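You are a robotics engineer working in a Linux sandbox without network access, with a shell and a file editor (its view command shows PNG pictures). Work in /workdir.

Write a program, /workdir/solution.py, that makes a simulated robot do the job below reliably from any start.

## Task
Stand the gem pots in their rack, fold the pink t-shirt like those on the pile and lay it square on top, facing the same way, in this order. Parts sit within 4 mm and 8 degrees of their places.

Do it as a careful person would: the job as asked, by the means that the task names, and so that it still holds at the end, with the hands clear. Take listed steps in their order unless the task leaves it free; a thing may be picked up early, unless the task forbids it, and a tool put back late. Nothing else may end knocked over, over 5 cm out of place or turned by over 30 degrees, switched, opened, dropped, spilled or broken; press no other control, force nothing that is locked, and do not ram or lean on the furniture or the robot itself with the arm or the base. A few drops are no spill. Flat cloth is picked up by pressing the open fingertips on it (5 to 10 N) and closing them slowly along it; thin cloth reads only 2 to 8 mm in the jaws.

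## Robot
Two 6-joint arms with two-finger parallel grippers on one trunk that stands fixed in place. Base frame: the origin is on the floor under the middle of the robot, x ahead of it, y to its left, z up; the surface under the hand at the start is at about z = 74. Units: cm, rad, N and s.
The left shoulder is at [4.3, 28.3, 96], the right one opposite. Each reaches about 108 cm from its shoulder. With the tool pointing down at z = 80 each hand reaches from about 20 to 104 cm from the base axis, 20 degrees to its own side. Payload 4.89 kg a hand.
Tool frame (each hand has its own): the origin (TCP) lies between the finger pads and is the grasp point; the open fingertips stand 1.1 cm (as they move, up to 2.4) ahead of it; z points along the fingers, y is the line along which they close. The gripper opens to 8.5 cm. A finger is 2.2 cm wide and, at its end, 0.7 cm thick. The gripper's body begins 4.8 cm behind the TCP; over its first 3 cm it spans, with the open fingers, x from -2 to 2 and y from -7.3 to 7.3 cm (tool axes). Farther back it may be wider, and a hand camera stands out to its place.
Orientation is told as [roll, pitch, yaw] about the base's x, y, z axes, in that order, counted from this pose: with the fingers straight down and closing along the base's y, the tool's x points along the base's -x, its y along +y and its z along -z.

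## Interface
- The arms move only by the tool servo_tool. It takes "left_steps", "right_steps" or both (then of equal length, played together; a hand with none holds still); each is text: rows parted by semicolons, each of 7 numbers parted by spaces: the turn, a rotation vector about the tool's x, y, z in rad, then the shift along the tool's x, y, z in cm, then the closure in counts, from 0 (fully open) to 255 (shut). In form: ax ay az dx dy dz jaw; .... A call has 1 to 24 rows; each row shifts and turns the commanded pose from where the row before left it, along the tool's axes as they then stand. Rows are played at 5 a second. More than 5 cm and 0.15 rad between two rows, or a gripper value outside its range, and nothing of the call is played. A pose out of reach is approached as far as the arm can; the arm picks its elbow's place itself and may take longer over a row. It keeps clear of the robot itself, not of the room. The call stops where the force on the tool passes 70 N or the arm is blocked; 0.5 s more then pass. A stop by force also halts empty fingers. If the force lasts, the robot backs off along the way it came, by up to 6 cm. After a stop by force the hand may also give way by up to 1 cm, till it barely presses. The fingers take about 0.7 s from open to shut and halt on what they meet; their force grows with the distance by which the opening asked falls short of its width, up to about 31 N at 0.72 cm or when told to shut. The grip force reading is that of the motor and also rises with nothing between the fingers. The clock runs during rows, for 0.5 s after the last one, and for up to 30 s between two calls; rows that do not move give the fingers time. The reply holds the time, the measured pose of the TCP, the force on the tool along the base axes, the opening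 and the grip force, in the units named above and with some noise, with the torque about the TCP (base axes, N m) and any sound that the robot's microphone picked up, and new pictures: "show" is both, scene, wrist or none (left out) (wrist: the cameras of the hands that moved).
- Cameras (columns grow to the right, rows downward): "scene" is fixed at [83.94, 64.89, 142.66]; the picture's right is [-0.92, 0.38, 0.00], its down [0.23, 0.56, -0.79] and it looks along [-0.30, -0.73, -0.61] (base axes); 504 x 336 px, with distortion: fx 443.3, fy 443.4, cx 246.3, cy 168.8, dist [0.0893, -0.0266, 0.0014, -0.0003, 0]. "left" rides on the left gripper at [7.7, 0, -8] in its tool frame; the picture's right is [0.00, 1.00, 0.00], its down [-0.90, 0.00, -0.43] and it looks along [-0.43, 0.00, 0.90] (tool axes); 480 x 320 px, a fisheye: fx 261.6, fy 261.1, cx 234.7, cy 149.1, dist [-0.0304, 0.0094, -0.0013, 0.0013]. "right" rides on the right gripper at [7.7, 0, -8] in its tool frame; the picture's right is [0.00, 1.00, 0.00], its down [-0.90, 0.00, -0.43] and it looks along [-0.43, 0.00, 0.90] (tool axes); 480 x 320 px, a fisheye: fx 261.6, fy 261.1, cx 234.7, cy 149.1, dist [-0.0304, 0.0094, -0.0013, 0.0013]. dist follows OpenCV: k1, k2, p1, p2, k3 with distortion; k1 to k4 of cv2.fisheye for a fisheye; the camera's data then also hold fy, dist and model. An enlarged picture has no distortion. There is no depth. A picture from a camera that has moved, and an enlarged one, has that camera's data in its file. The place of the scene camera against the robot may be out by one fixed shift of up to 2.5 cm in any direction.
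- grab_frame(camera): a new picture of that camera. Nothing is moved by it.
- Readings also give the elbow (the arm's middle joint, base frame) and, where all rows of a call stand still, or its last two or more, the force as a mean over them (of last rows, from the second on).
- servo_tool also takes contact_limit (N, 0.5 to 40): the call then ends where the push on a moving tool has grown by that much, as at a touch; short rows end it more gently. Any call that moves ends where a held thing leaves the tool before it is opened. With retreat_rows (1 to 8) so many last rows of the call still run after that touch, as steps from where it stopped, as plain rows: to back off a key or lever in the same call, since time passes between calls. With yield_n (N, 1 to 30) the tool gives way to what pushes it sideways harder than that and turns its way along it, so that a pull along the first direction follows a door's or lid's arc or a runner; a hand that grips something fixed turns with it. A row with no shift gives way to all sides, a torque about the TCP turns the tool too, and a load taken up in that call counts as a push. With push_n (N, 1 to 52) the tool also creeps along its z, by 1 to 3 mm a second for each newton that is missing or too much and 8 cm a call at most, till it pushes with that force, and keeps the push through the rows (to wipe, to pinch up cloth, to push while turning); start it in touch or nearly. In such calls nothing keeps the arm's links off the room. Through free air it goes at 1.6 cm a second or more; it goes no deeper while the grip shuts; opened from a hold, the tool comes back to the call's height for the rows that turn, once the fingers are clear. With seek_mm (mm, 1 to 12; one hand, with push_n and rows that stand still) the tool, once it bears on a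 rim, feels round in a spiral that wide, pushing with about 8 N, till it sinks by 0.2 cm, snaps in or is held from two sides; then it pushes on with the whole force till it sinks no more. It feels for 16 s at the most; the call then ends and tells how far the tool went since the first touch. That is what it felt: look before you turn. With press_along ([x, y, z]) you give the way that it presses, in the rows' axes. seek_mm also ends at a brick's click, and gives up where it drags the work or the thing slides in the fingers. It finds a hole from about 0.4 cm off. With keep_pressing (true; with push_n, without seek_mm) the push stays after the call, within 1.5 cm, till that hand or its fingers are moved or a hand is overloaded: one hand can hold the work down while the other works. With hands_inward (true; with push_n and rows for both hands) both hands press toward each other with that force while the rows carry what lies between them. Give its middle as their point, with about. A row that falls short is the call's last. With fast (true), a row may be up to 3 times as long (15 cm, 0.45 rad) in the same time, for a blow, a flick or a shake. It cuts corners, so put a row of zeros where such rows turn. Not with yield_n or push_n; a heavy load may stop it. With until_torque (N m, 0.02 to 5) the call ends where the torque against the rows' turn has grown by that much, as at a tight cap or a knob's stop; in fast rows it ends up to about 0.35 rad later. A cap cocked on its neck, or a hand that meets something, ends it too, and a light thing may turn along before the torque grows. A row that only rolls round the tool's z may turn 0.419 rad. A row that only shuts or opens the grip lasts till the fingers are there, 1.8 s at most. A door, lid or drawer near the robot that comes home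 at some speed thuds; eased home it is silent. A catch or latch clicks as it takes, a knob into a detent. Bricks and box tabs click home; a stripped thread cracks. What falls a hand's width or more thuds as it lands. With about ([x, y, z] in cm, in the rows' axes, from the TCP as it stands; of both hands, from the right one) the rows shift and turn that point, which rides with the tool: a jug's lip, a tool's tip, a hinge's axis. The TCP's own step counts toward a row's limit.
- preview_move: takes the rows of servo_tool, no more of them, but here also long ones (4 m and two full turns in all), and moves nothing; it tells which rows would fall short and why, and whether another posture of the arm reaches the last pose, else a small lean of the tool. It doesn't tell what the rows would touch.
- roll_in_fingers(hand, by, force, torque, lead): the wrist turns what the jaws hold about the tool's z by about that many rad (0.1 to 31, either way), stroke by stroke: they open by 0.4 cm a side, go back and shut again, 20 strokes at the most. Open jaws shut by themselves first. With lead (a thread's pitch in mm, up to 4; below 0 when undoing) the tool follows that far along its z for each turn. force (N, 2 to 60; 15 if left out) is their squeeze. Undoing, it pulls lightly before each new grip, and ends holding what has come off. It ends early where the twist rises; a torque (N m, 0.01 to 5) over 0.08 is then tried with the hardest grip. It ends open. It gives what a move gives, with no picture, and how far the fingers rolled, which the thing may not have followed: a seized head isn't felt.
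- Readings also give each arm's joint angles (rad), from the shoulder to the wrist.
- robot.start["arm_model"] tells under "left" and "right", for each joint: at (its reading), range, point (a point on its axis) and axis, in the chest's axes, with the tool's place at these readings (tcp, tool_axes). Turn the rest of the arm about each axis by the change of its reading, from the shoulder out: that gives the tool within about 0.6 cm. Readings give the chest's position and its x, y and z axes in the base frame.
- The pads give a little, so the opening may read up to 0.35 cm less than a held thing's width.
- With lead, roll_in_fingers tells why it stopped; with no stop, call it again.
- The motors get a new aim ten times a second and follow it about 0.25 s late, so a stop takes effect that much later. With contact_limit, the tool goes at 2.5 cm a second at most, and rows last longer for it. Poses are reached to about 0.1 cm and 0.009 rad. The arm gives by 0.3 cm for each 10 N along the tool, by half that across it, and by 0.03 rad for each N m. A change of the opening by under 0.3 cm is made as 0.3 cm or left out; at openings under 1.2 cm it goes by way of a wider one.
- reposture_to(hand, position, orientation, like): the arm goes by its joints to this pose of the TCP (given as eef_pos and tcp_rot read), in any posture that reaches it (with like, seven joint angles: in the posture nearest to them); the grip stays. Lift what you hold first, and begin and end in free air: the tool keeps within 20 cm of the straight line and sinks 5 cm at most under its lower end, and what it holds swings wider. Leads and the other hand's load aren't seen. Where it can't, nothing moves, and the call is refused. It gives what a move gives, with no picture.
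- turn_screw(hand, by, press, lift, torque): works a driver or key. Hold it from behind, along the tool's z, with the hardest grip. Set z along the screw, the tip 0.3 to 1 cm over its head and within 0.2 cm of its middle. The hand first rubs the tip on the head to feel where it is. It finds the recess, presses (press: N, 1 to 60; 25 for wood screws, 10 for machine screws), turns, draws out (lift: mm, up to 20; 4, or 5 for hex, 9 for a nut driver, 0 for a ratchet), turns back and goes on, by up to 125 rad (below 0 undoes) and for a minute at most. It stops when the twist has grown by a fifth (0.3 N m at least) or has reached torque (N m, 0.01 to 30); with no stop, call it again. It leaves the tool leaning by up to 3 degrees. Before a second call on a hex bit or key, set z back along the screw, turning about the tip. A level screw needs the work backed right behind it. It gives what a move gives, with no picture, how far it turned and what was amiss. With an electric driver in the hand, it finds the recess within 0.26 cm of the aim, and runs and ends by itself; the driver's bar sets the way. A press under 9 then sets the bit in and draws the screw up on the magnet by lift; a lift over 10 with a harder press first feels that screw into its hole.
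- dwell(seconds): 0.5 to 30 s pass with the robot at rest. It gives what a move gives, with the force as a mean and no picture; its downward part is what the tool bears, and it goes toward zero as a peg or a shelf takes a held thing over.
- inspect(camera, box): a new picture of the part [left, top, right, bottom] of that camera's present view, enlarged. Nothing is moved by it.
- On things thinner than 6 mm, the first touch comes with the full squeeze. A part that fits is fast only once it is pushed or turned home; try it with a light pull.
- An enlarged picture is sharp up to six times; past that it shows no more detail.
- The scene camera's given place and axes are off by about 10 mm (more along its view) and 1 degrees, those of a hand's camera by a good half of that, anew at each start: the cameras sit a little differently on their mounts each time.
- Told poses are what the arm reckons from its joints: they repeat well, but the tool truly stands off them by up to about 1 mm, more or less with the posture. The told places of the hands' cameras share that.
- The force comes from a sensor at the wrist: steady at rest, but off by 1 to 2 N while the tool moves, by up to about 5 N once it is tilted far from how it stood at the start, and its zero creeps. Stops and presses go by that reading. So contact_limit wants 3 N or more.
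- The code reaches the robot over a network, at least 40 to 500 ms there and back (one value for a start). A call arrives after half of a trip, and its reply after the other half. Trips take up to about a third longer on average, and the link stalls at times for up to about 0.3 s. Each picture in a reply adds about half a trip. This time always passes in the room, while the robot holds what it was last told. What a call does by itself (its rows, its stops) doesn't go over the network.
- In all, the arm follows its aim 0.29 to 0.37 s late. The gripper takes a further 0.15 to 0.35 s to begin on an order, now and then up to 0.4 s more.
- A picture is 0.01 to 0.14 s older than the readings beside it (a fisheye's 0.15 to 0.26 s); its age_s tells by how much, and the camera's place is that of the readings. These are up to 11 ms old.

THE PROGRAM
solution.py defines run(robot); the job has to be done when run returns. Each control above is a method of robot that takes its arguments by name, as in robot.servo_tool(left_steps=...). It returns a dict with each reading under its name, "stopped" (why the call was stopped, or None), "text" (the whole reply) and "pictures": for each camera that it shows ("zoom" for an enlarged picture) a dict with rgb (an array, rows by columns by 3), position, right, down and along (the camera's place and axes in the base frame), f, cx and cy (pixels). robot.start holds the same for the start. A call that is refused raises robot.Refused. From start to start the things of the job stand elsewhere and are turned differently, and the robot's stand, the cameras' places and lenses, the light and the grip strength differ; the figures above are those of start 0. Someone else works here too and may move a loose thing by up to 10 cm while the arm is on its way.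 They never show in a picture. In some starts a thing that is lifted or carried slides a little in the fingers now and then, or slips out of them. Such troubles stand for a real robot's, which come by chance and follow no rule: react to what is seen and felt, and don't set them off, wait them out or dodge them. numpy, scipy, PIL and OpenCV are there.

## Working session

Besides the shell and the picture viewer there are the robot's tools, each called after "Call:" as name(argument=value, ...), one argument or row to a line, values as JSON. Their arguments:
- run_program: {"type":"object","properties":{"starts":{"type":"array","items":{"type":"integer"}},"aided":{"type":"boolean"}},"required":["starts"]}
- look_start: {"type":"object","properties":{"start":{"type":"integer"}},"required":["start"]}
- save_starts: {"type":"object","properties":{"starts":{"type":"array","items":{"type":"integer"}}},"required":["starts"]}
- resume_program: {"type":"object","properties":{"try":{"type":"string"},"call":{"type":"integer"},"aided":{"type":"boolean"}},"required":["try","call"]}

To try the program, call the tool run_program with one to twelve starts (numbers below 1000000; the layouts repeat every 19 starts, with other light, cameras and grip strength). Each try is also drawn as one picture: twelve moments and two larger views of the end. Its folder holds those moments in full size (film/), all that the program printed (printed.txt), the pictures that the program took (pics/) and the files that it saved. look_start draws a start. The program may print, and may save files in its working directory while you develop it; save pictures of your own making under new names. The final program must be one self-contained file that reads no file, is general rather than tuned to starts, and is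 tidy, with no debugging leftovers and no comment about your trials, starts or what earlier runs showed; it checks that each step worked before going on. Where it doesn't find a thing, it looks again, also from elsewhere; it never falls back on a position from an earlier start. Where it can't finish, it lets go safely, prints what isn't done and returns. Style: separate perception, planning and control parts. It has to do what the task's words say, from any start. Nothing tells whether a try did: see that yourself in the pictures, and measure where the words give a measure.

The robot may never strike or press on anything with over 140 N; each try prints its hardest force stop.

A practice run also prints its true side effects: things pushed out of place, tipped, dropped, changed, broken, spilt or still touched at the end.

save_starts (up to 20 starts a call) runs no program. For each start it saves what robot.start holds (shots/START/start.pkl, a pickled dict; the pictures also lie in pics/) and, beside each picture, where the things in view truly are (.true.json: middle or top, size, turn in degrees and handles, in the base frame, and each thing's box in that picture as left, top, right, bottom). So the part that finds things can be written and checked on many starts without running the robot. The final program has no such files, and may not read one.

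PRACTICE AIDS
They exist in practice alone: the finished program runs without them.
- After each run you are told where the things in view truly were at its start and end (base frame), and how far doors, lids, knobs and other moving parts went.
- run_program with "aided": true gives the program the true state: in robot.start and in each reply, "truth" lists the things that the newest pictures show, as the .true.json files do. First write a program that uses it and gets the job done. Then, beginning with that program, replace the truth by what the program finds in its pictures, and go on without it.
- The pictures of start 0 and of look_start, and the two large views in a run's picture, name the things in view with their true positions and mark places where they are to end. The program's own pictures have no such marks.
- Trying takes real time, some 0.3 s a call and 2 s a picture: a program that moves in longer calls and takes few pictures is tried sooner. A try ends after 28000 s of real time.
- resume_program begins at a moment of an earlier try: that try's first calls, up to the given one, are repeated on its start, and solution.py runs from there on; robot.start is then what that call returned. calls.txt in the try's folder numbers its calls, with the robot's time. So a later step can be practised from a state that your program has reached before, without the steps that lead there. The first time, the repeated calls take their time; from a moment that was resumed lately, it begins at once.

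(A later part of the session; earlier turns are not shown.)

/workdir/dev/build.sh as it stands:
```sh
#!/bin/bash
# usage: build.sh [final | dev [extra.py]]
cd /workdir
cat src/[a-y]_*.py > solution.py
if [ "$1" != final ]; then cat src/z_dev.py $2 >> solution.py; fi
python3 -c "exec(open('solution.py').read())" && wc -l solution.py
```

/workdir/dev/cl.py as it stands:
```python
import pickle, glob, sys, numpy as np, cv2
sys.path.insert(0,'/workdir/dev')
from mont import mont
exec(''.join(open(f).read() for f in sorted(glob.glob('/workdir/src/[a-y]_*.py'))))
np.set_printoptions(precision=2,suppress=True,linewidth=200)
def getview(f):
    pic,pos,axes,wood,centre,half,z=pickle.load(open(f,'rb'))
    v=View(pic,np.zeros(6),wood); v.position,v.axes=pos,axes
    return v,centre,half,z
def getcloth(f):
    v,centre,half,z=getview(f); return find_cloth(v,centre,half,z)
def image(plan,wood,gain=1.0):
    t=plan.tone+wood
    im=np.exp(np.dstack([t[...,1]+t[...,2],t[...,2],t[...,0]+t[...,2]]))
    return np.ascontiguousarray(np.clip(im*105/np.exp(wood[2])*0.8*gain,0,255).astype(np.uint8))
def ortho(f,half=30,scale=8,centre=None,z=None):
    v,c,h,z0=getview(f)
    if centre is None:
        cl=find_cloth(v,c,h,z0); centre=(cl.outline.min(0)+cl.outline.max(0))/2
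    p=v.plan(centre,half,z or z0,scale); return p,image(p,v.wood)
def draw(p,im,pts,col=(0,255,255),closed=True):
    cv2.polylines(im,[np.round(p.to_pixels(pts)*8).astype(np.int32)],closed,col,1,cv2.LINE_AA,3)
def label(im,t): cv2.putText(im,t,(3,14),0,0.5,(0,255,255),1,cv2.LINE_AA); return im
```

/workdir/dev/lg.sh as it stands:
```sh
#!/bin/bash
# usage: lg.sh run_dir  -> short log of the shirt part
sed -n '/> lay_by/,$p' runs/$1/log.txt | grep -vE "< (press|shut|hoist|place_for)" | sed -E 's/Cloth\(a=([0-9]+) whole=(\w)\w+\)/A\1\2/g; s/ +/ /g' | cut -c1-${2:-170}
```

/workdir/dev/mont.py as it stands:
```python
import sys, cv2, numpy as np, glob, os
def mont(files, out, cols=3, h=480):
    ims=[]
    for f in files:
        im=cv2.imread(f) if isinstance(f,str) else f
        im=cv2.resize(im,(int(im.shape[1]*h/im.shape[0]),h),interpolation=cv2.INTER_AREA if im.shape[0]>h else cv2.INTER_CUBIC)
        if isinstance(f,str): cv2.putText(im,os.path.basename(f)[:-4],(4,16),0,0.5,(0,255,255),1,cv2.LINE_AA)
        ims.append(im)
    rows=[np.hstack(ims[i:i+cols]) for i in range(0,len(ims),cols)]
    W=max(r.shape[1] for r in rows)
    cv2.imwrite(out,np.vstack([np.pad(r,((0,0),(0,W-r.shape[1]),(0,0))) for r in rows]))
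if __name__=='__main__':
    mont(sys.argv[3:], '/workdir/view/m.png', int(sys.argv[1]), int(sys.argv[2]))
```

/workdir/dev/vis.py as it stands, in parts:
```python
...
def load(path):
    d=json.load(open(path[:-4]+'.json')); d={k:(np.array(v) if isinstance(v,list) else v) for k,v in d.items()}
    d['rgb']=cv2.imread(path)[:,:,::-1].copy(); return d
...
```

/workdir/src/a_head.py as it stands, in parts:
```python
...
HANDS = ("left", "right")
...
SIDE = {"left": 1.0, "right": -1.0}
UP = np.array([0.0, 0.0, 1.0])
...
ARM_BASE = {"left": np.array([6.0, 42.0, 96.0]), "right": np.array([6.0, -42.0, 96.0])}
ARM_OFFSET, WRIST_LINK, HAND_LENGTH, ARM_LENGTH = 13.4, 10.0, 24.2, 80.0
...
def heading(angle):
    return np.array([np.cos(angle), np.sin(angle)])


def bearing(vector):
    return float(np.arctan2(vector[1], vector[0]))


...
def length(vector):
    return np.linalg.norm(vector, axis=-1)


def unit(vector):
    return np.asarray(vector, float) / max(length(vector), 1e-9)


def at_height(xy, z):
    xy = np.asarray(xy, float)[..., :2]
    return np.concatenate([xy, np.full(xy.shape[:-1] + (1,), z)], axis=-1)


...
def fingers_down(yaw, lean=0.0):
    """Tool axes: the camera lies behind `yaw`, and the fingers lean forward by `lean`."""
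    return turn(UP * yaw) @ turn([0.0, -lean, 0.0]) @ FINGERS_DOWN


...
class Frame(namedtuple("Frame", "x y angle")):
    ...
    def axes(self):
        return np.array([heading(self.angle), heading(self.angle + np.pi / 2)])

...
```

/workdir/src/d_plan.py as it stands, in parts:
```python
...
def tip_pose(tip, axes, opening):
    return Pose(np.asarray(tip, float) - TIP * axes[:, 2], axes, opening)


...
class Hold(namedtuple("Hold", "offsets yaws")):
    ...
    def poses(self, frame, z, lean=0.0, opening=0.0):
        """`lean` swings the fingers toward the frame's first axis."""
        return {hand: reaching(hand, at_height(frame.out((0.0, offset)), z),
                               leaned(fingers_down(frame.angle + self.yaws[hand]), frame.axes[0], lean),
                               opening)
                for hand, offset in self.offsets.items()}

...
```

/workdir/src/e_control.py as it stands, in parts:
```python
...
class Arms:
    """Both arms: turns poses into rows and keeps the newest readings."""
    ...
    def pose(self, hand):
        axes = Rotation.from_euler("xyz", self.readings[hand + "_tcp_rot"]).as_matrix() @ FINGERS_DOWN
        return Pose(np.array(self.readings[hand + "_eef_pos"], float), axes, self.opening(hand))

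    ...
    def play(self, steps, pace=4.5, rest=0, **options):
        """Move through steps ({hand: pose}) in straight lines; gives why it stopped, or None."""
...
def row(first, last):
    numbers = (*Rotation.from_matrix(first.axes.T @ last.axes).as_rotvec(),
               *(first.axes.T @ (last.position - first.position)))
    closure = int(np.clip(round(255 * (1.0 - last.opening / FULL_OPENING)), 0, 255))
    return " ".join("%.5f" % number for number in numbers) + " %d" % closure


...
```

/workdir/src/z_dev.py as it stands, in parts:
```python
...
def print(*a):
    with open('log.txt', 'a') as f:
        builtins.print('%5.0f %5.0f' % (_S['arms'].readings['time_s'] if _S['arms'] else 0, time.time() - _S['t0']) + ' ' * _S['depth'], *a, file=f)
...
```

View /workdir/view/m.png

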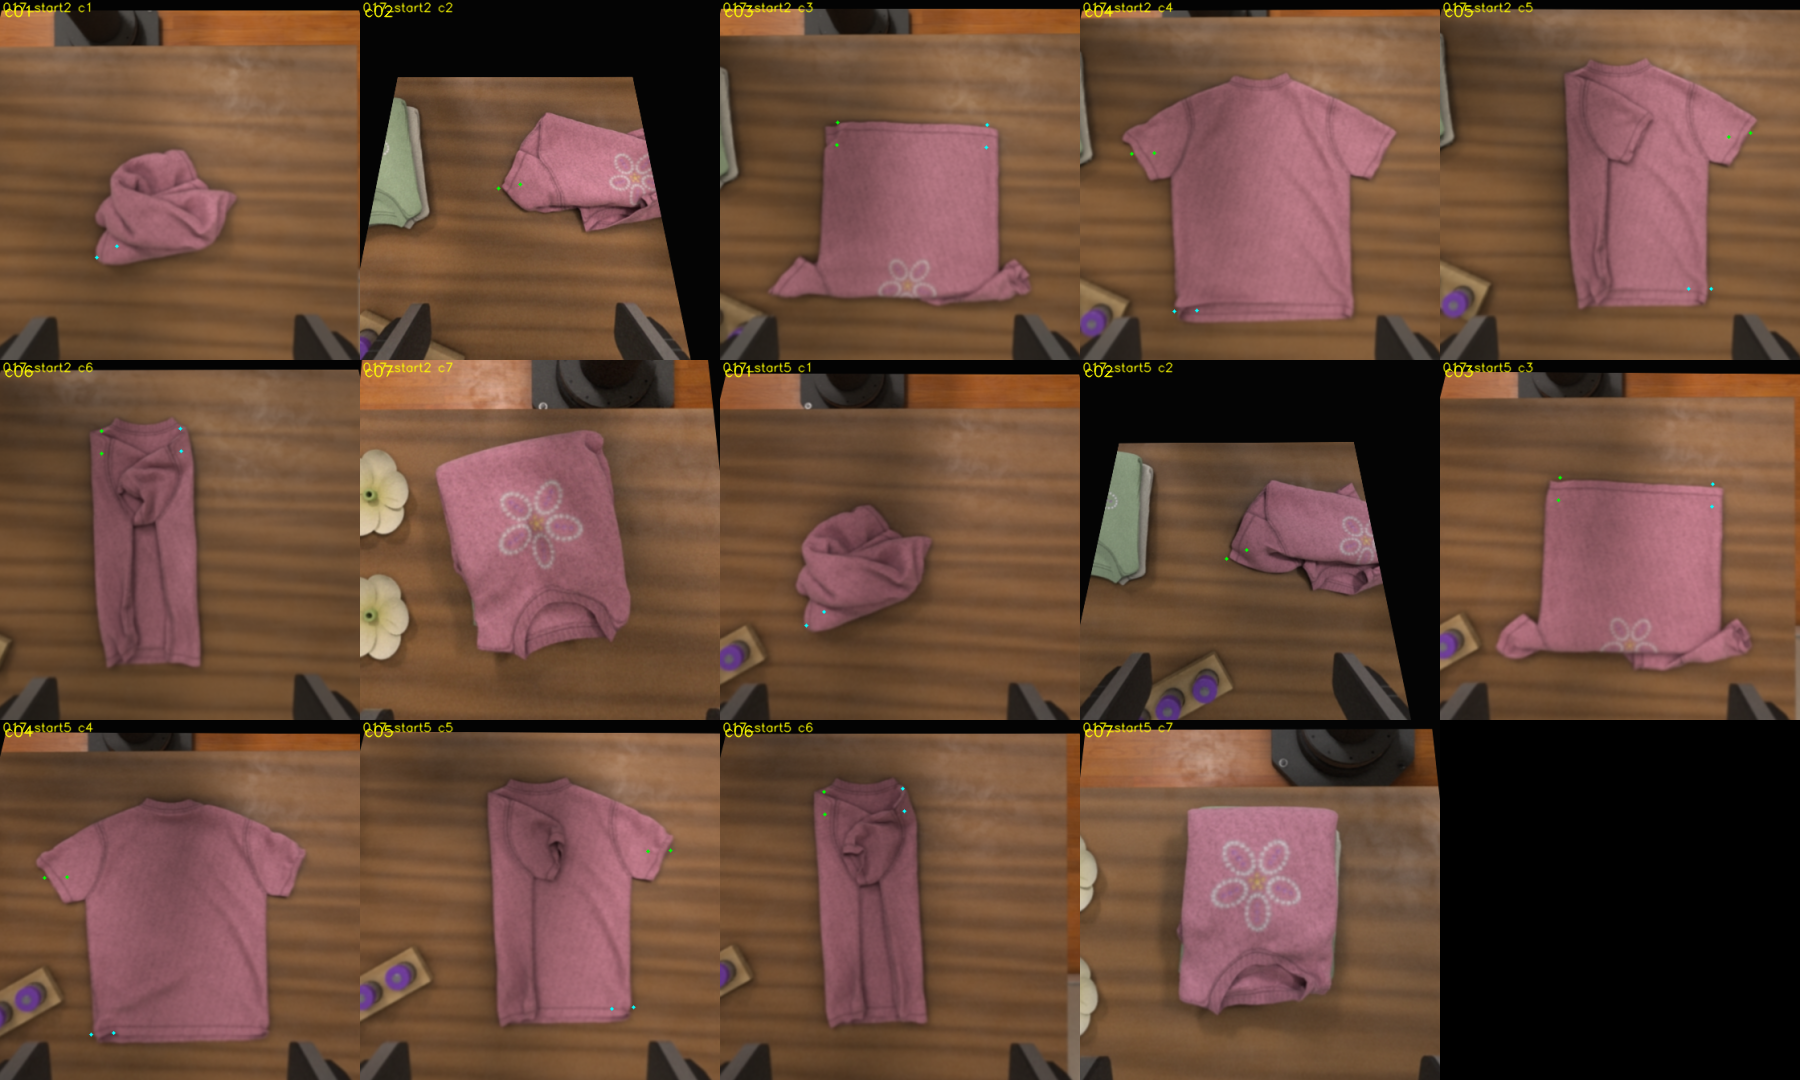

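```bash
cd /workdir; dev/lg.sh 017_start1 130 | grep -vE "tauten|print_area|TEXT" | head -40; echo; dev/lg.sh 017_start11 130| grep -vE "tauten|print_area|TEXT" | head -40; grep -A2 TEXT runs/017_start5/log.txt | head; ls runs/017_start1/c*.png | wc -l
```

```text
 127 137 > lay_by_ends ( A355T)
 193 496 < find_hem (A1140T) = ((86.89 16.80 3.09) 0.20) 
 193 496 < lies_flat (A1140T (86.89 16.80 3.09)) = None 
 193 496 > lay_by_hem ( A1140T (86.89 16.80 3.09) True)
 233 662 < lay_by_hem = True 
 240 671 < find_hem (A1464T) = ((41.32 14.01 -0.03) 0.29) 
 240 671 < lies_flat (A1464T (41.32 14.01 -0.03)) = (39.86 13.79 -0.02) 
 240 671 > fold_over ( (39.86 13.79 -0.02) -1.00 9.15 ([13.37 22. ] [41.7 14.16]))
 274 793 > fold_over ( (39.86 13.79 -0.02) 1.00 8.87 ([13.83 20.93] [41.87 13.25]))
 313 889 > fold_over ( (39.86 13.79 -0.02) 1.00 8.87 ([14.52 21.49] [41.78 13.63]))
 345 965 > stack ( A678T (39.86 13.79 -0.02))
 345 965 Shirt: the shirt's shoulders are out of reach
 349 969 < find_hem (A678T) = ((53.85 -13.39 1.05) 2.65) 
 349 969 > lay_by_corners ( A678T ([79.55 28.37] [79.55 -0.5 ]))
 349 969 < lay_by_corners = False 
 349 969 > lay_by_ends ( A678T)
 423 1294 < find_hem (A822T) = ((92.52 1.52 2.43) 1.18) 
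 423 1294 < lies_flat (A822T (92.52 1.52 2.43)) = None 
 423 1294 > lay_by_corners ( A822T ([73.25 36.6 ] [73.25 -6.73]))
 468 1444 < lay_by_corners = True 
 474 1448 < find_hem (A1107T) = ((81.89 22.96 -2.85) 0.37) 
 474 1448 < lies_flat (A1107T (81.89 22.96 -2.85)) = None 
 474 1448 > lay_by_hem ( A1107T (81.89 22.96 -2.85) False)
 510 1575 STOP stopped in row 1 (left hand): the arm was blocked (arm near the other arm); the commanded pose is now the measured 
 510 1575 < lay_by_hem = True 
 520 1584 < find_hem (A451T) = ((69.02 74.32 -1.68) 1.57) 
 520 1584 > lay_by_corners ( A451T ([67.09 -1.36] [38.87 0.88]))
 520 1584 < lay_by_corners = False 
 520 1584 > lay_by_ends ( A451T)
 593 1922 < find_hem (A1001T) = ((89.31 17.70 3.06) 0.30) 
 593 1922 < lies_flat (A1001T (89.31 17.70 3.06)) = None 
 593 1922 > lay_by_hem ( A1001T (89.31 17.70 3.06) False)
 622 1989 STOP stopped in row 2 (left hand): the arm was blocked (arm near the other arm); the commanded pose is now the measured 
 622 1989 Shirt: a move was stopped: stopped in row 2 (left hand): the arm was blocked (arm near the other arm); the commanded pos
 632 2006 < find_hem (A324T) = ((55.01 -5.61 1.75) 3.19) 
 632 2006 > lay_by_ends ( A324T)
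 708 2332 < find_hem (A1143T) = ((73.43 -7.27 1.91) 0.69) 
 708 2332 < lies_flat (A1143T (73.43 -7.27 1.91)) = None 
 708 2332 > lay_by_corners ( A1143T ([73.25 36.19] [73.25 -6.32]))
 754 2529 < lay_by_corners = True 

 138 144 > lay_by_ends ( A352T)
 213 598 < find_hem (A1097T) = ((89.86 45.20 3.06) 0.30) 
 213 598 < lies_flat (A1097T (89.86 45.20 3.06)) = None 
 213 598 > lay_by_hem ( A1097T (89.86 45.20 3.06) True)
 257 783 < lay_by_hem = True 
 265 790 < find_hem (A1290T) = ((48.06 21.71 -0.37) 0.56) 
 265 790 < lies_flat (A1290T (48.06 21.71 -0.37)) = (49.79 21.82 -0.39) 
 265 790 > fold_over ( (49.79 21.82 -0.39) -1.00 9.15 ([11.46 20.74] [38.76 13.38]))
 281 833 Shirt: there is no cloth between the fingers
 292 855 < find_hem (A1288T) = ((48.67 22.52 -0.39) 0.82) 
 292 855 < lies_flat (A1288T (48.67 22.52 -0.39)) = None 
 292 855 > lay_by_corners ( A1288T ([90.02 21.43] [78.56 -5.69]))
 338 1035 < lay_by_corners = True 
 346 1043 < find_hem (A1097T) = ((35.86 42.52 0.03) 1.13) 
 346 1043 < lies_flat (A1097T (35.86 42.52 0.03)) = None 
 346 1043 > lay_by_corners ( A1097T ([76.25 59.96] [76.25 29.95]))
 346 1044 < lay_by_corners = False 
 346 1044 > lay_by_ends ( A1097T)
 428 1360 < find_hem (A848T) = ((93.40 29.42 2.30) 1.36) 
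 428 1360 > lay_by_corners ( A848T ([76.25 67.84] [76.25 22.06]))
 476 1503 < lay_by_corners = True 
 485 1511 < find_hem (A1285T) = ((50.45 27.55 1.13) 1.16) 
 485 1511 < lies_flat (A1285T (50.45 27.55 1.13)) = None 
 485 1511 > lay_by_corners ( A1285T ([76.25 62.48] [76.25 27.42]))
 536 1705 < lay_by_corners = True 
 544 1713 < find_hem (A1238T) = ((59.24 20.62 1.41) 0.27) 
 544 1713 < lies_flat (A1238T (59.24 20.62 1.41)) = None 
 544 1713 > lay_by_hem ( A1238T (59.24 20.62 1.41) True)
 544 1715 < lay_by_hem = False 
 544 1715 > lay_by_ends ( A1238T)
 623 1983 < find_hem (A1091T) = ((91.66 51.22 -2.91) 1.52) 
 623 1983 > lay_by_corners ( A1091T ([76.25 70.02] [76.25 19.89]))
 623 1983 < lay_by_corners = False 
 623 1983 > lay_by_ends ( A1091T)
 707 2264 < find_hem (A1081T) = ((91.79 41.76 2.96) 1.72) 
 707 2264 > lay_by_corners ( A1081T ([76.25 70.1 ] [76.25 19.81]))
 753 2471 < lay_by_corners = True 
 760 2478 < find_hem (A1010T) = ((86.81 41.30 -3.12) 1.34) 
 760 2478 > lay_by_corners ( A1010T ([76.25 60.95] [76.25 28.95]))
 801 2642 < lay_by_corners = True 
  286   786  TEXT 
  288   790 < lay_by_hem  = True 
  296   796 < find_hem (Cloth(a=1450 whole=True)) = ((49.81 17.42 0.03) 0.18) 
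--
  333   867  TEXT 
  345   893  < press  = None [89.64, 31.3, 76.46] F[-0.6, 0.5, 6.2] o3.54 | [60.62, 37.81, 76.82] F[1.1, 0.6, 6.0] o3.57
  348   905  < shut  = None [89.69, 31.22, 76.57] F[1.0, -1.7, 7.1] o0.31 | [60.57, 37.83, 76.88] F[0.9, 1.4, 5.0] o0.31
44
```

```bash
cd /workdir; grep -c . runs/017_start5/log.txt; python3 - <<'EOF'
import re
t=open('/workdir/runs/017_start5/calls.txt').read().split('\n'); print(len(t))
EOF
python3 dev/mont.py 6 300 runs/017_start1/c0[3-9].png runs/017_start1/c1[0-9].png runs/017_start1/c20.png
```

```text
83
184
```

View /workdir/view/m.png

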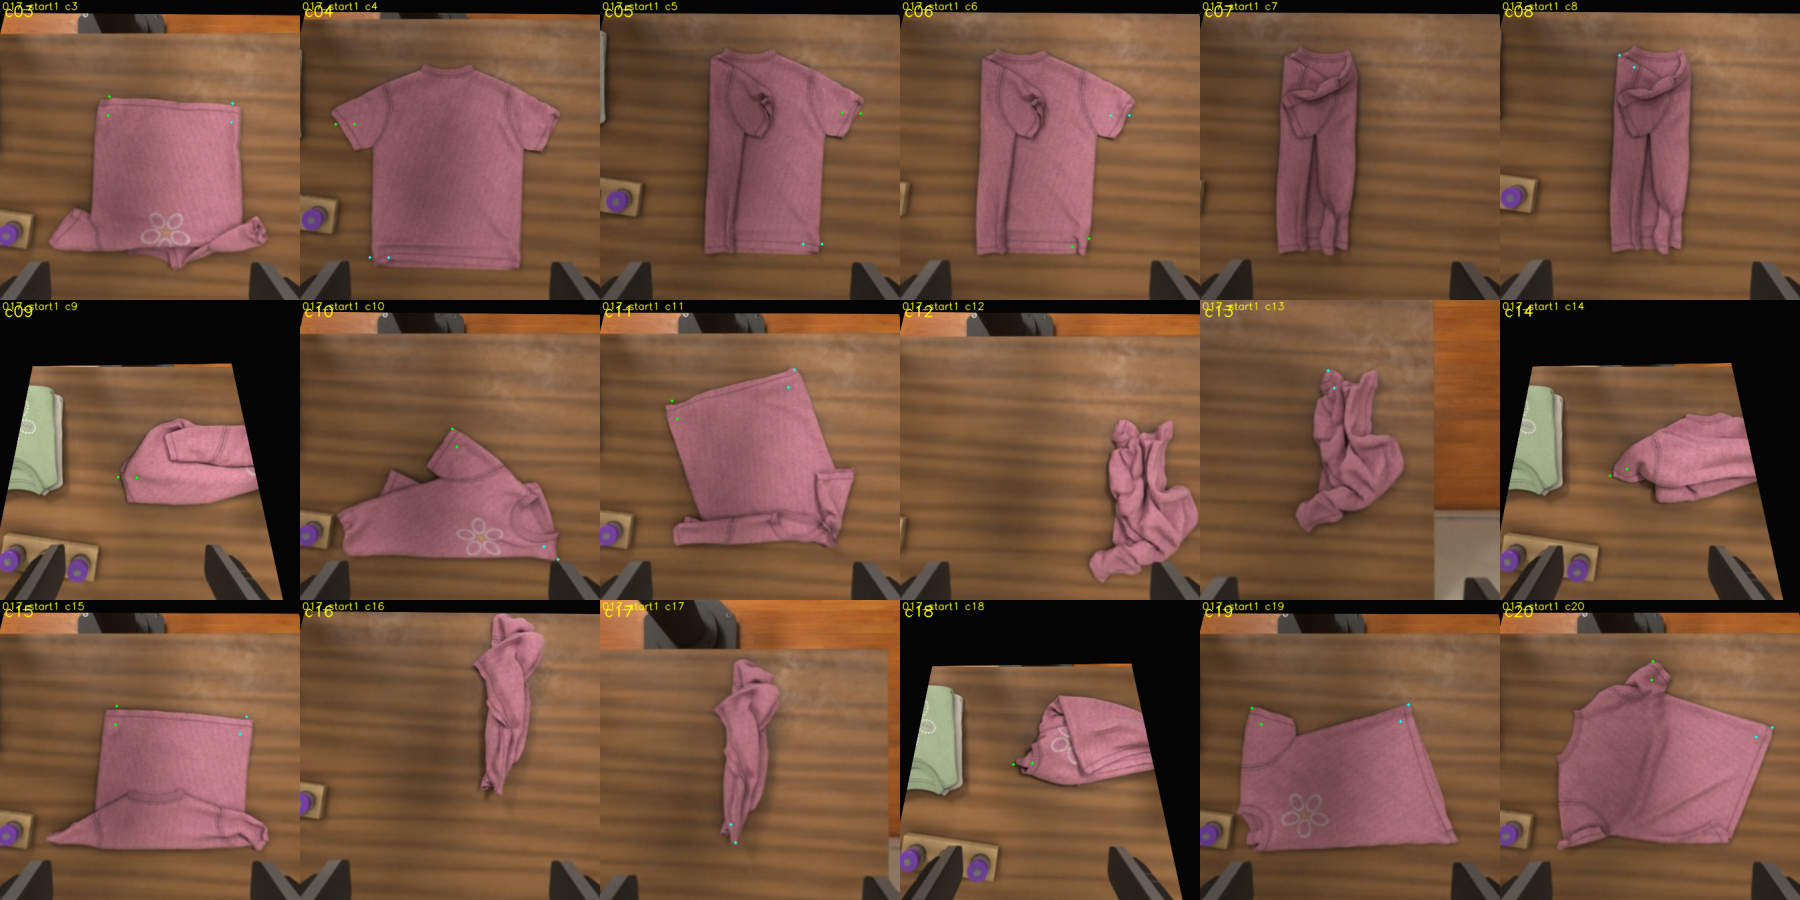

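```bash
cd /workdir; grep -A9 "274   793" runs/017_start1/log.txt | cut -c1-200; echo; grep -A8 "265   790 > fold" runs/017_start11/log.txt | cut -c1-200;  python3 dev/mont.py 6 300 runs/017_start11/c0[3-9].png runs/017_start11/c1[0-9].png runs/017_start11/c20.png
```

```text
  274   793 > fold_over ( (39.86 13.79 -0.02) 1.00 8.87 ([13.83 20.93] [41.87 13.25]))
  279   797  TEXT 
  291   828  < press  = None [81.96, 26.26, 76.53] F[-2.0, 0.2, 6.1] o3.47 | [54.09, 34.42, 76.49] F[0.0, 0.0, 5.2] o3.56
  300   863  < shut  = None [81.99, 26.16, 76.65] F[-1.3, -1.3, 5.3] o0.59 | [54.12, 34.37, 76.61] F[0.3, -0.8, 6.3] o0.32
  301   869  TEXT 
  306   882  TEXT 
  313   889 > fold_over ( (39.86 13.79 -0.02) 1.00 8.87 ([14.52 21.49] [41.78 13.63]))
  318   892  TEXT 
  326   907  < press  = None [54.81, 35.0, 76.53] F[-0.7, 0.2, 6.2] o3.47 | [80.78, 26.18, 76.68] F[0.3, 1.0, 7.6] o3.56
  329   919  < shut  = None [54.83, 35.0, 76.62] F[-0.7, -1.9, 7.2] o0.32 | [80.81, 26.08, 76.78] F[2.5, 0.9, 5.8] o0.36

  265   790 > fold_over ( (49.79 21.82 -0.39) -1.00 9.15 ([11.46 20.74] [38.76 13.38]))
  278   815  < press  = None [52.65, -1.73, 77.8] F[-1.0, 2.6, 11.6] o3.56 | [80.74, -5.15, 76.48] F[-1.1, -0.3, 5.4] o3.52
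  281   833  < shut  = None [52.61, -1.74, 77.53] F[-0.3, 0.3, 0.3] o0.00 | [80.77, -5.12, 76.6] F[-0.3, 0.3, 5.4] o0.36
  281   833 Shirt: there is no cloth between the fingers
  292   855 < find_hem (Cloth(a=1288 whole=True)) = ((48.67 22.52 -0.39) 0.82) 
  292   855 < lies_flat (Cloth(a=1288 whole=True) (48.67 22.52 -0.39)) = None 
  292   855 < print_area (Cloth(a=1288 whole=True)) = 0.00 
  292   855 > lay_by_corners ( Cloth(a=1288 whole=True) ([90.02 21.43] [78.56 -5.69]))
  306   877  < press  = None [69.65, 36.31, 76.53] F[-0.5, 0.6, 5.4] o4.00 | [50.05, 16.92, 76.45] F[-1.2, -0.7, 4.6] o4.00
```

View /workdir/view/m.png

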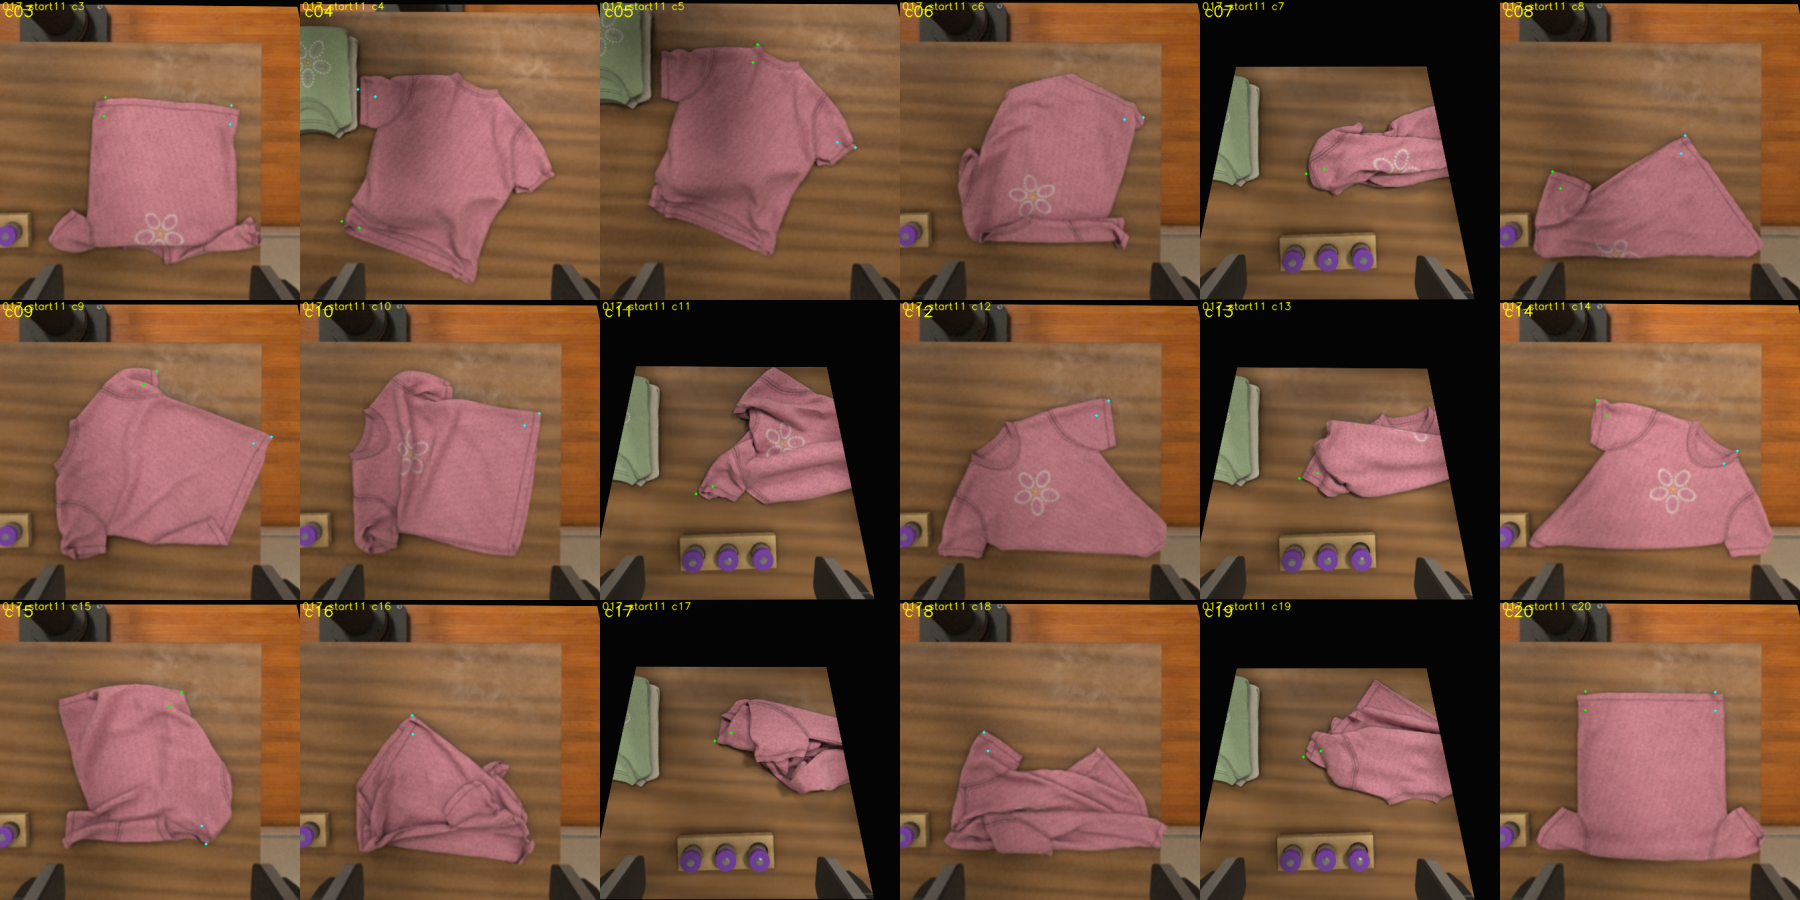

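```bash
cd /workdir; cat dev/layouts.py; python3 dev/layouts.py; python3 - <<'EOF'
import pickle
d=pickle.load(open('/workdir/shots/0/start.pkl','rb'))
import numpy as np
m=d['arm_model']['left']
print(type(m))
print(m)
EOF
grep -n "" runs/017_start1/calls.txt | awk '$2>270 && $2<316' | tr '\n' ';'
```

```text
import json,numpy as np
def things(n):
    T={}
    for c in ['scene','left','right']:
        for t in json.load(open(f'/workdir/shots/{n}/pics/000_{c}.true.json'))['things']: T[(t['name'],tuple(t['centre']))]=t
    return list(T.values())
if __name__=='__main__':
  for n in range(19):
    T=things(n); get=lambda s:[t for t in T if s in t['name']]
    r=get('rack')[0]; g=get('green')[0]; p=get('pink')[0]
    print(n,'rack',r['centre'][:2],r['yaw'],'pile',g['centre'][:2],g['yaw']+90,'heap',p['centre'][:2],'pots',[t['centre'][:2] for t in get('gem pot')],'ring',[t['centre'][:2] for t in get('petal')][:1], sorted(set(t['name'] for t in T)-{'pot rack','gem pot','pink t-shirt','folded green t-shirt','folded white t-shirt','wide petal ring'}))
0 rack [83.2, -12.9] 13.0 pile [45.5, -32.7] 4.0 heap [51.3, 19.5] pots [[35.7, -8.8], [53.6, -7.8], [65.0, -8.9]] ring [[55.8, -51.7]] []
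1 rack [71.0, -20.5] 82.0 pile [46.2, -27.1] 0.0 heap [48.5, 21.6] pots [[64.9, 0.6], [35.1, 0.8], [43.8, -3.4]] ring [[55.8, -46.7]] ['leaf pair']
2 rack [84.9, -14.4] 65.0 pile [51.6, -20.3] 7.0 heap [64.8, 27.7] pots [[50.1, 0.0], [64.5, 8.8], [58.1, 0.8]] ring [[45.8, -41.7]] []
3 rack [91.7, -30.8] 70.0 pile [57.7, -35.9] 1.0 heap [64.0, 16.8] pots [[60.7, -20.4], [72.7, -7.9], [81.7, -15.2]] ring [[65.8, -56.7]] ['leaf pair']
4 rack [80.0, -18.5] 45.0 pile [42.0, -22.4] 3.0 heap [55.1, 27.7] pots [[49.5, -4.3], [57.3, -3.9], [34.1, 1.9]] ring [[50.8, -41.7]] ['leaf pair']
5 rack [86.4, -13.0] -61.0 pile [54.5, -26.7] -4.0 heap [69.0, 13.6] pots [[45.2, 3.2], [58.0, -4.5], [67.2, -4.5]] ring [] []
6 rack [77.4, -12.3] 31.0 pile [41.5, -24.6] -10.0 heap [46.6, 22.2] pots [[33.8, -5.9], [60.2, 4.9], [45.3, -3.7]] ring [[50.8, -46.7]] []
7 rack [88.4, -16.6] -37.0 pile [51.8, -36.1] 0.0 heap [65.8, 11.0] pots [[41.2, -12.2], [46.7, -4.7], [65.3, -20.2]] ring [[60.8, -56.6]] []
8 rack [84.1, -14.9] 3.0 pile [57.2, -23.2] 7.0 heap [68.7, 30.6] pots [[53.9, 16.4], [66.2, 10.8], [51.4, 0.1]] ring [[65.8, -41.7]] []
9 rack [80.8, -5.1] 94.0 pile [50.5, -15.8] 1.0 heap [65.0, 30.4] pots [[48.5, 15.7], [68.7, 1.7], [55.6, 3.7]] ring [[60.8, -36.7]] []
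10 rack [78.3, -27.4] -59.0 pile [47.4, -32.7] 7.0 heap [62.5, 17.8] pots [[35.9, -16.0], [44.6, -9.6], [43.4, 0.6]] ring [[55.8, -51.7]] ['leaf pair']
11 rack [75.7, 9.1] 92.0 pile [50.6, -13.2] 0.0 heap [61.2, 36.1] pots [[44.9, 21.5], [58.0, 6.6], [49.0, 12.5]] ring [[60.8, -36.7]] []
12 rack [91.8, -13.0] -128.0 pile [59.7, -31.1] -6.0 heap [66.0, 12.1] pots [[48.3, 0.6], [54.9, -7.7], [77.8, -10.2]] ring [[65.8, -51.7]] []
13 rack [68.8, -12.3] 177.0 pile [40.0, -26.8] -1.0 heap [47.0, 19.3] pots [[59.2, 4.0], [44.8, -9.7], [66.0, -27.4]] ring [[50.8, -46.7]] []
14 rack [81.9, -6.4] -73.0 pile [57.7, -32.1] 7.0 heap [58.8, 15.3] pots [[46.1, -2.2], [57.8, -13.8], [96.5, -23.2]] ring [[50.8, -51.7]] []
15 rack [68.4, -31.2] -5.0 pile [41.3, -26.1] -9.0 heap [43.2, 18.2] pots [[69.6, -5.7], [55.1, 3.6], [59.5, -6.3]] ring [[50.8, -46.6]] ['leaf pair']
16 rack [76.1, -20.9] 107.0 pile [45.0, -42.5] -4.0 heap [54.8, 8.1] pots [[49.7, -19.1], [39.1, -15.2], [60.3, -26.4]] ring [[55.8, -61.7]] []
17 rack [85.4, -7.0] -151.0 pile [55.0, -26.7] -3.0 heap [66.8, 25.9] pots [[60.0, -11.1], [51.7, -4.9], [68.6, -5.1]] ring [[50.8, -46.7]] []
18 rack [87.7, -21.3] -77.0 pile [56.0, -26.9] -4.0 heap [65.1, 20.6] pots [[49.4, -11.2], [70.5, -1.8], [58.6, 5.9]] ring [[60.8, -46.7]] []
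<class 'dict'>
{'at': [0.12566, 0.2241, 0.0, 1.46084, 1.68512, 1.57062, 0.12601], 'range': [[-2.96706, 2.96706], [-1.65806, 1.95477], [0.0, 0.0], [0.03491, 2.86234], [-1.15192, 4.76475], [-2.96706, 2.96706], [-3.05433, 3.05433]], 'point': [[6.0, 42.0, 0.0], [4.27, 28.31, 0.0], [4.27, 28.31, 0.0], [15.29, 40.12, 41.44], [53.92, 35.24, 36.97], [52.33, 22.64, 36.97], [62.25, 21.38, 26.97]], 'axis': [[0.0, 0.0, -1.0], [0.1254, 0.9921, 0.0], [0.0, 0.0, 0.0], [0.1254, 0.9921, 0.0], [-0.1254, -0.9921, 0.0], [0.9921, -0.1254, 0.0001], [-0.0001, 0.0002, 1.0]], 'slides': [False, False, False, False, False, False, False], 'tcp': [62.25, 21.38, 12.76], 'tool_axes': [[-1.0, -0.0003, -0.0001], [-0.0003, 1.0, -0.0002], [0.0001, -0.0002, -1.0]]}
133:133 272.4 s servo_tool;134:134 273.5 s servo_tool;135:135 273.7 s inspect;136:136 279.3 s servo_tool;137:137 280.9 s servo_tool;138:138 282.4 s servo_tool;139:139 283.8 s servo_tool;140:140 285.3 s servo_tool;141:141 286.8 s servo_tool;142:142 288.2 s servo_tool;143:143 289.7 s servo_tool;144:144 291.1 s servo_tool;145:145 299.5 s servo_tool;146:146 301.2 s servo_tool;147:147 303.0 s servo_tool;148:148 304.5 s servo_tool;149:149 305.7 s servo_tool;150:150 311.2 s servo_tool;151:151 312.9 s servo_tool;152:152 313.1 s inspect;
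```

```bash
cd /workdir; ls runs/017_start5/film | tr '\n' ' '; python3 - <<'EOF'
exec(open('/workdir/dev/cl.py').read())
ims=[]
for r in ('017_start2','017_start5'):
    v,c,h,z=getview(f'/workdir/runs/{r}/c07.pkl'); ims.append(np.ascontiguousarray(np.asarray(v.picture['rgb'])[:,:,::-1]))
    f=sorted(glob.glob(f'/workdir/runs/{r}/film/*'))[-1]; ims.append(cv2.imread(f))
mont(ims,'/workdir/view/m.png',2,500)
EOF
```

```text
00_0s.png 01_31s.png 02_52s.png 03_75s.png 04_93s.png 05_122s.png 06_147s.png 07_187s.png 08_223s.png 09_282s.png 10_335s.png 11_415s.png 
```

View /workdir/view/m.png

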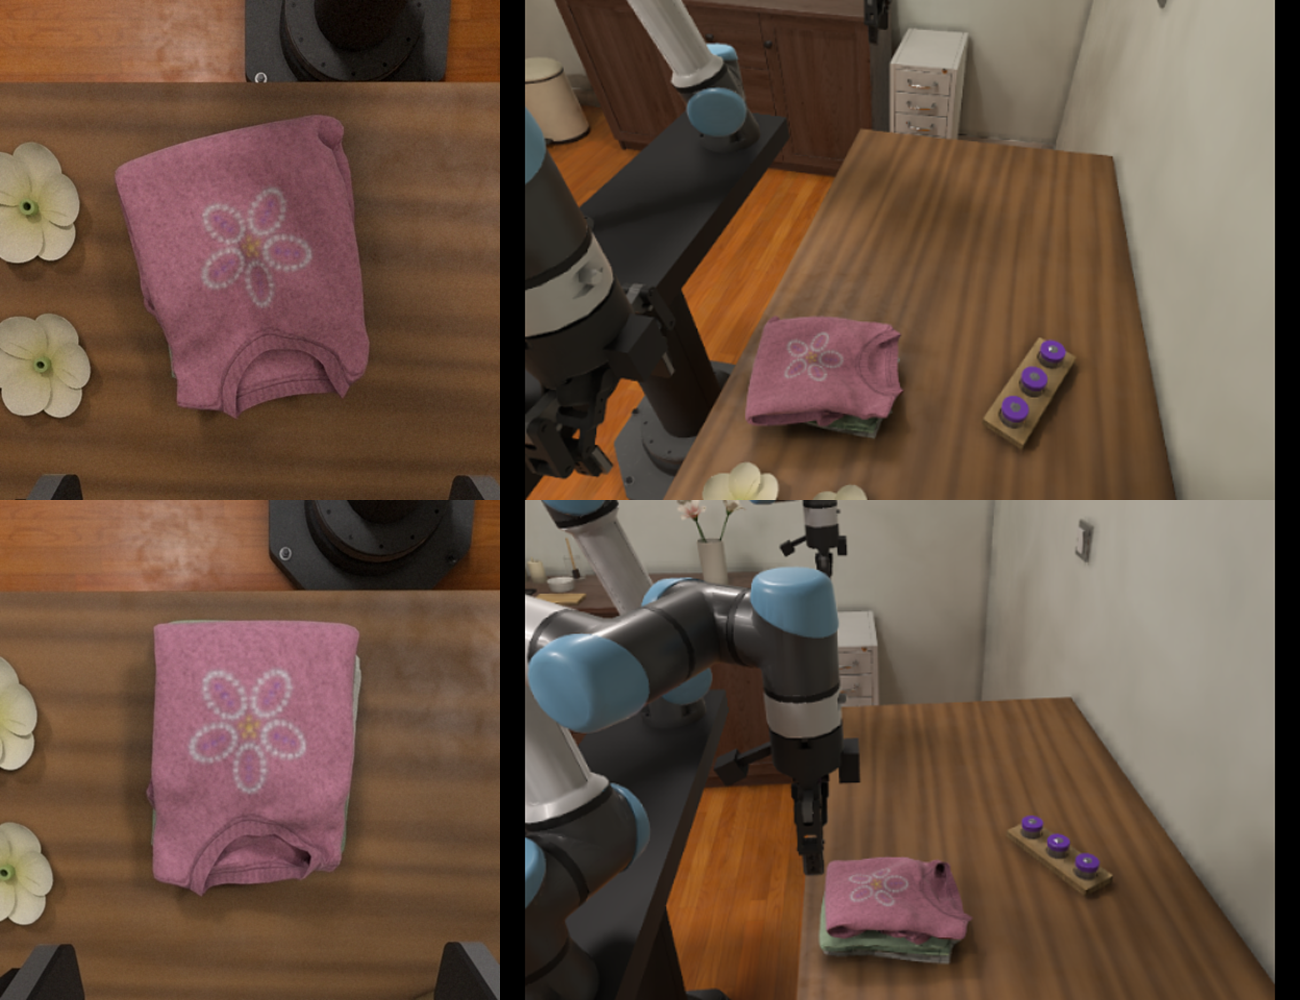

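```bash
cd /workdir; cat > /tmp/p1.py <<'EOF'
def skeleton(hand, position, axes):
    base = ARM_BASE[hand]
    wrist = position - HAND_LENGTH * axes[:, 2] - base
    swing = np.arcsin(min(ARM_OFFSET / max(length(wrist[:2]), 1e-6), 1.0))
    outward = at_height(heading(bearing(wrist) + SIDE[hand] * swing), 0.0)
    link = unit(np.cross(axes[:, 2], np.cross(UP, outward)))
    knuckle = wrist - WRIST_LINK * link
    r, h = knuckle @ outward, knuckle[2]
    d = min(np.hypot(r, h), 81.6)
    rise = np.arctan2(h, r) + np.arccos((42.5 ** 2 + d * d - 39.2 ** 2) / (2 * 42.5 * d))
    return base + np.array([np.zeros(3), 42.5 * (np.cos(rise) * outward + np.sin(rise) * UP), r * outward + h * UP, knuckle, wrist, position - base])
def gap(poses):
    P = [np.vstack([np.linspace(a, b, 12) for a, b in zip(s[:-1], s[1:])]) for s in (skeleton(h, *poses[h][:2]) for h in HANDS)]
    D = length(P[0][:, None] - P[1][None]); i, j = np.unravel_index(D.argmin(), D.shape)
    return D.min(), i // 12, j // 12
def DEV(robot):
    A = Arms(robot)
    def P(x, y, yaw=0., lean=0., z=88.): return tip_pose((x, y, z), fingers_down(yaw, lean), 4.)
    def show(goal):
        r = robot.preview_move(**{h + '_steps': row(A.aims[h], goal[h]) for h in goal})
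        print('PREVIEW', {k: v for k, v in r.items() if k not in ('text',)}.keys(), r['text'][:900])
    goal = dict(left=P(82, 26), right=P(54, 34))
    print(gap(goal), skeleton('left', *A.aims['left'][:2]), A.readings['left_elbow'])
    show(goal)
    A.play([goal]); print(A.readings['text'][:1500])
    show(dict(left=P(82, 26), right=P(54, 38)))
    show(dict(right=P(54, 38)))
    show(dict(right=P(130, 38)))
    A.aims = {h: A.pose(h) for h in HANDS}
    A.play([dict(left=P(70, 30), right=P(60, -20))]); A.aims = {h: A.pose(h) for h in HANDS}
    show(dict(left=P(70, 30, 1.), right=P(60, -20, -2.6)))
    show(dict(left=P(70, 25), right=P(60, -15)))
    show(dict(left=P(67, -1), right=P(39, 1)))
EOF
dev/build.sh dev /tmp/p1.py
```

```text
1615 solution.py
```

Call:
run_program(
  starts=[1],
  aided=true,
)

```text
start 1: the program ran to its end; ended at 9 s after 9 calls; force stops 0; side effects: none; picture: runs/018_start1/film.png
truly, at the start (base frame, cm): pot rack middle [71.0, -20.5, 74.8], turned 82.0 degrees; gem pot middle [64.9, 0.6, 75.9], turned 32.0 degrees; gem pot middle [35.1, 0.8, 75.9], turned 138.0 degrees; gem pot middle [43.8, -3.4, 75.9], turned -127.0 degrees; pink t-shirt middle [48.5, 21.6, 76.6], its own corners (two of the hem, then the upper outer ends) [[50.0, 20.5, 74.1], [48.2, 26.9, 74.1], [47.1, 30.9, 74.5], [52.9, 12.7, 74.1]], the middle of its top edge [51.4, 32.7, 74.1], 24% lying open; folded green t-shirt middle [46.2, -27.1, 77.1], turned -90.0 degrees; folded white t-shirt middle [47.2, -26.8, 75.0], turned -92.0 degrees; wide petal ring middle [55.8, -46.7, 75.1], turned -90.0 degrees; wide petal ring middle [40.8, -46.7, 75.1], turned -80.0 degrees; leaf pair middle [57.8, -58.0, 74.6], turned 0.0 degrees
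truly, at the end (base frame, cm): pot rack middle [71.0, -20.5, 74.8], turned 82.0 degrees; gem pot middle [64.9, 0.6, 75.9], turned 32.0 degrees; gem pot middle [35.1, 0.8, 75.9], turned 138.0 degrees; gem pot middle [43.8, -3.4, 75.9], turned -127.0 degrees; pink t-shirt middle [48.5, 21.6, 76.6], its own corners (two of the hem, then the upper outer ends) [[50.0, 20.5, 74.1], [48.2, 26.9, 74.1], [47.1, 30.9, 74.5], [52.9, 12.7, 74.1]], the middle of its top edge [51.4, 32.7, 74.1], 24% lying open; folded green t-shirt middle [46.2, -27.1, 77.1], turned -90.0 degrees; folded white t-shirt middle [47.2, -26.8, 75.0], turned -92.0 degrees; wide petal ring middle [55.8, -46.7, 75.1], turned -90.0 degrees; wide petal ring middle [40.8, -46.7, 75.1], turned -80.0 degrees; leaf pair middle [57.8, -58.0, 74.6], turned 0.0 degrees
```

```bash
cd /workdir; cat runs/018_start1/log.txt | cut -c1-900
```

```text
    0     0 (np.float64(8.54907980502876), np.int64(1), np.int64(3)) [[  6.    42.    96.  ]
 [ 20.06  43.79 136.07]
 [ 57.92  48.62 127.15]
 [ 59.62  35.33 127.15]
 [ 69.54  36.6  127.15]
 [ 69.54  36.5  102.95]] [20.19, 43.11, 136.11]
    0     0 PREVIEW dict_keys(['stopped', 'right hand would fall short', 'truth', 'pictures']) right hand would fall short: row 1 (row 1: the arm would meet the other arm; short by 2.1 cm and 0.0 rad; another posture of the arm reaches the last pose)
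    4     3 TEXT 
    4     3 time_s: 4.0
left_eef_pos: [81.96, 26.02, 90.35]
left_tcp_rot: [0.003, 0.007, 0.005]
left_force: [0.5, -0.1, -0.1]
left_wrist_torque: [0.01, 0.07, 0.0]
left_opening: 4.0
left_grip_force: 0.1
left_joint angles: [0.035, 0.763, 0.0, 1.121, 1.878, 1.574, 0.04]
left_elbow: [35.29, 40.31, 126.71]
right_eef_pos: [54.25, 32.01, 90.81]
right_tcp_rot: [0.0, 0.001, 0.002]
right_force: [-0.6, 0.2, 1.1]
right_wrist_torque: [-0.02, -0.11, -0.01]
right_opening: 4.0
right_grip_force: 0.1
right_joint angles: [0.84, 1.114, 0.0, 0.45, 1.562, 1.569, 0.84]
right_elbow: [30.9, -13.09, 114.68]
right hand out of reach, approached as far as the arm can: row 15 (row 15: the arm would meet the other arm; short by 2.1 cm and 0.0 rad)
left joints allow a turn about the tool's z of: [2.967, -2.967]
right joints allow a turn about the tool's z of: [2.094, -3.84]
chest position: [0.0, 0.01, 95.99]
chest axes: [[1.0, 0.0001, 0.0], [-0.0001, 1.0, -0.0001], [0.0, 0.0001, 1.0]]
    4     3 PREVIEW dict_keys(['stopped', 'right hand would fall short', 'truth', 'pictures']) right hand would fall short: row 1 (row 1: the arm would meet the other arm; short by 4.0 cm and 0.0 rad; no clear posture reaches the last pose from here; it does with the tool turned by [0.524, 0.0, 0.0] rad about the base axes)
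    4     4 PREVIEW dict_keys(['stopped', 'right hand would fall short', 'truth', 'pictures']) right hand would fall short: row 1 (row 1: the arm would meet the other arm; short by 4.0 cm and 0.0 rad; no clear posture reaches the last pose from here; it does with the tool turned by [0.524, 0.0, 0.0] rad about the base axes)
    4     4 PREVIEW dict_keys(['stopped', 'right hand would fall short', 'truth', 'pictures']) right hand would fall short: row 1 (row 1: the arm would meet the other arm; short by 76.1 cm and 0.0 rad; no clear posture reaches the last pose from here)
    8     7 PREVIEW dict_keys(['stopped', 'every row is in reach', 'truth', 'pictures']) every row is in reach
    8     7 PREVIEW dict_keys(['stopped', 'every row is in reach', 'truth', 'pictures']) every row is in reach
    8     8 PREVIEW dict_keys(['stopped', 'every row is in reach', 'truth', 'pictures']) every row is in reach
    8     8 END
```

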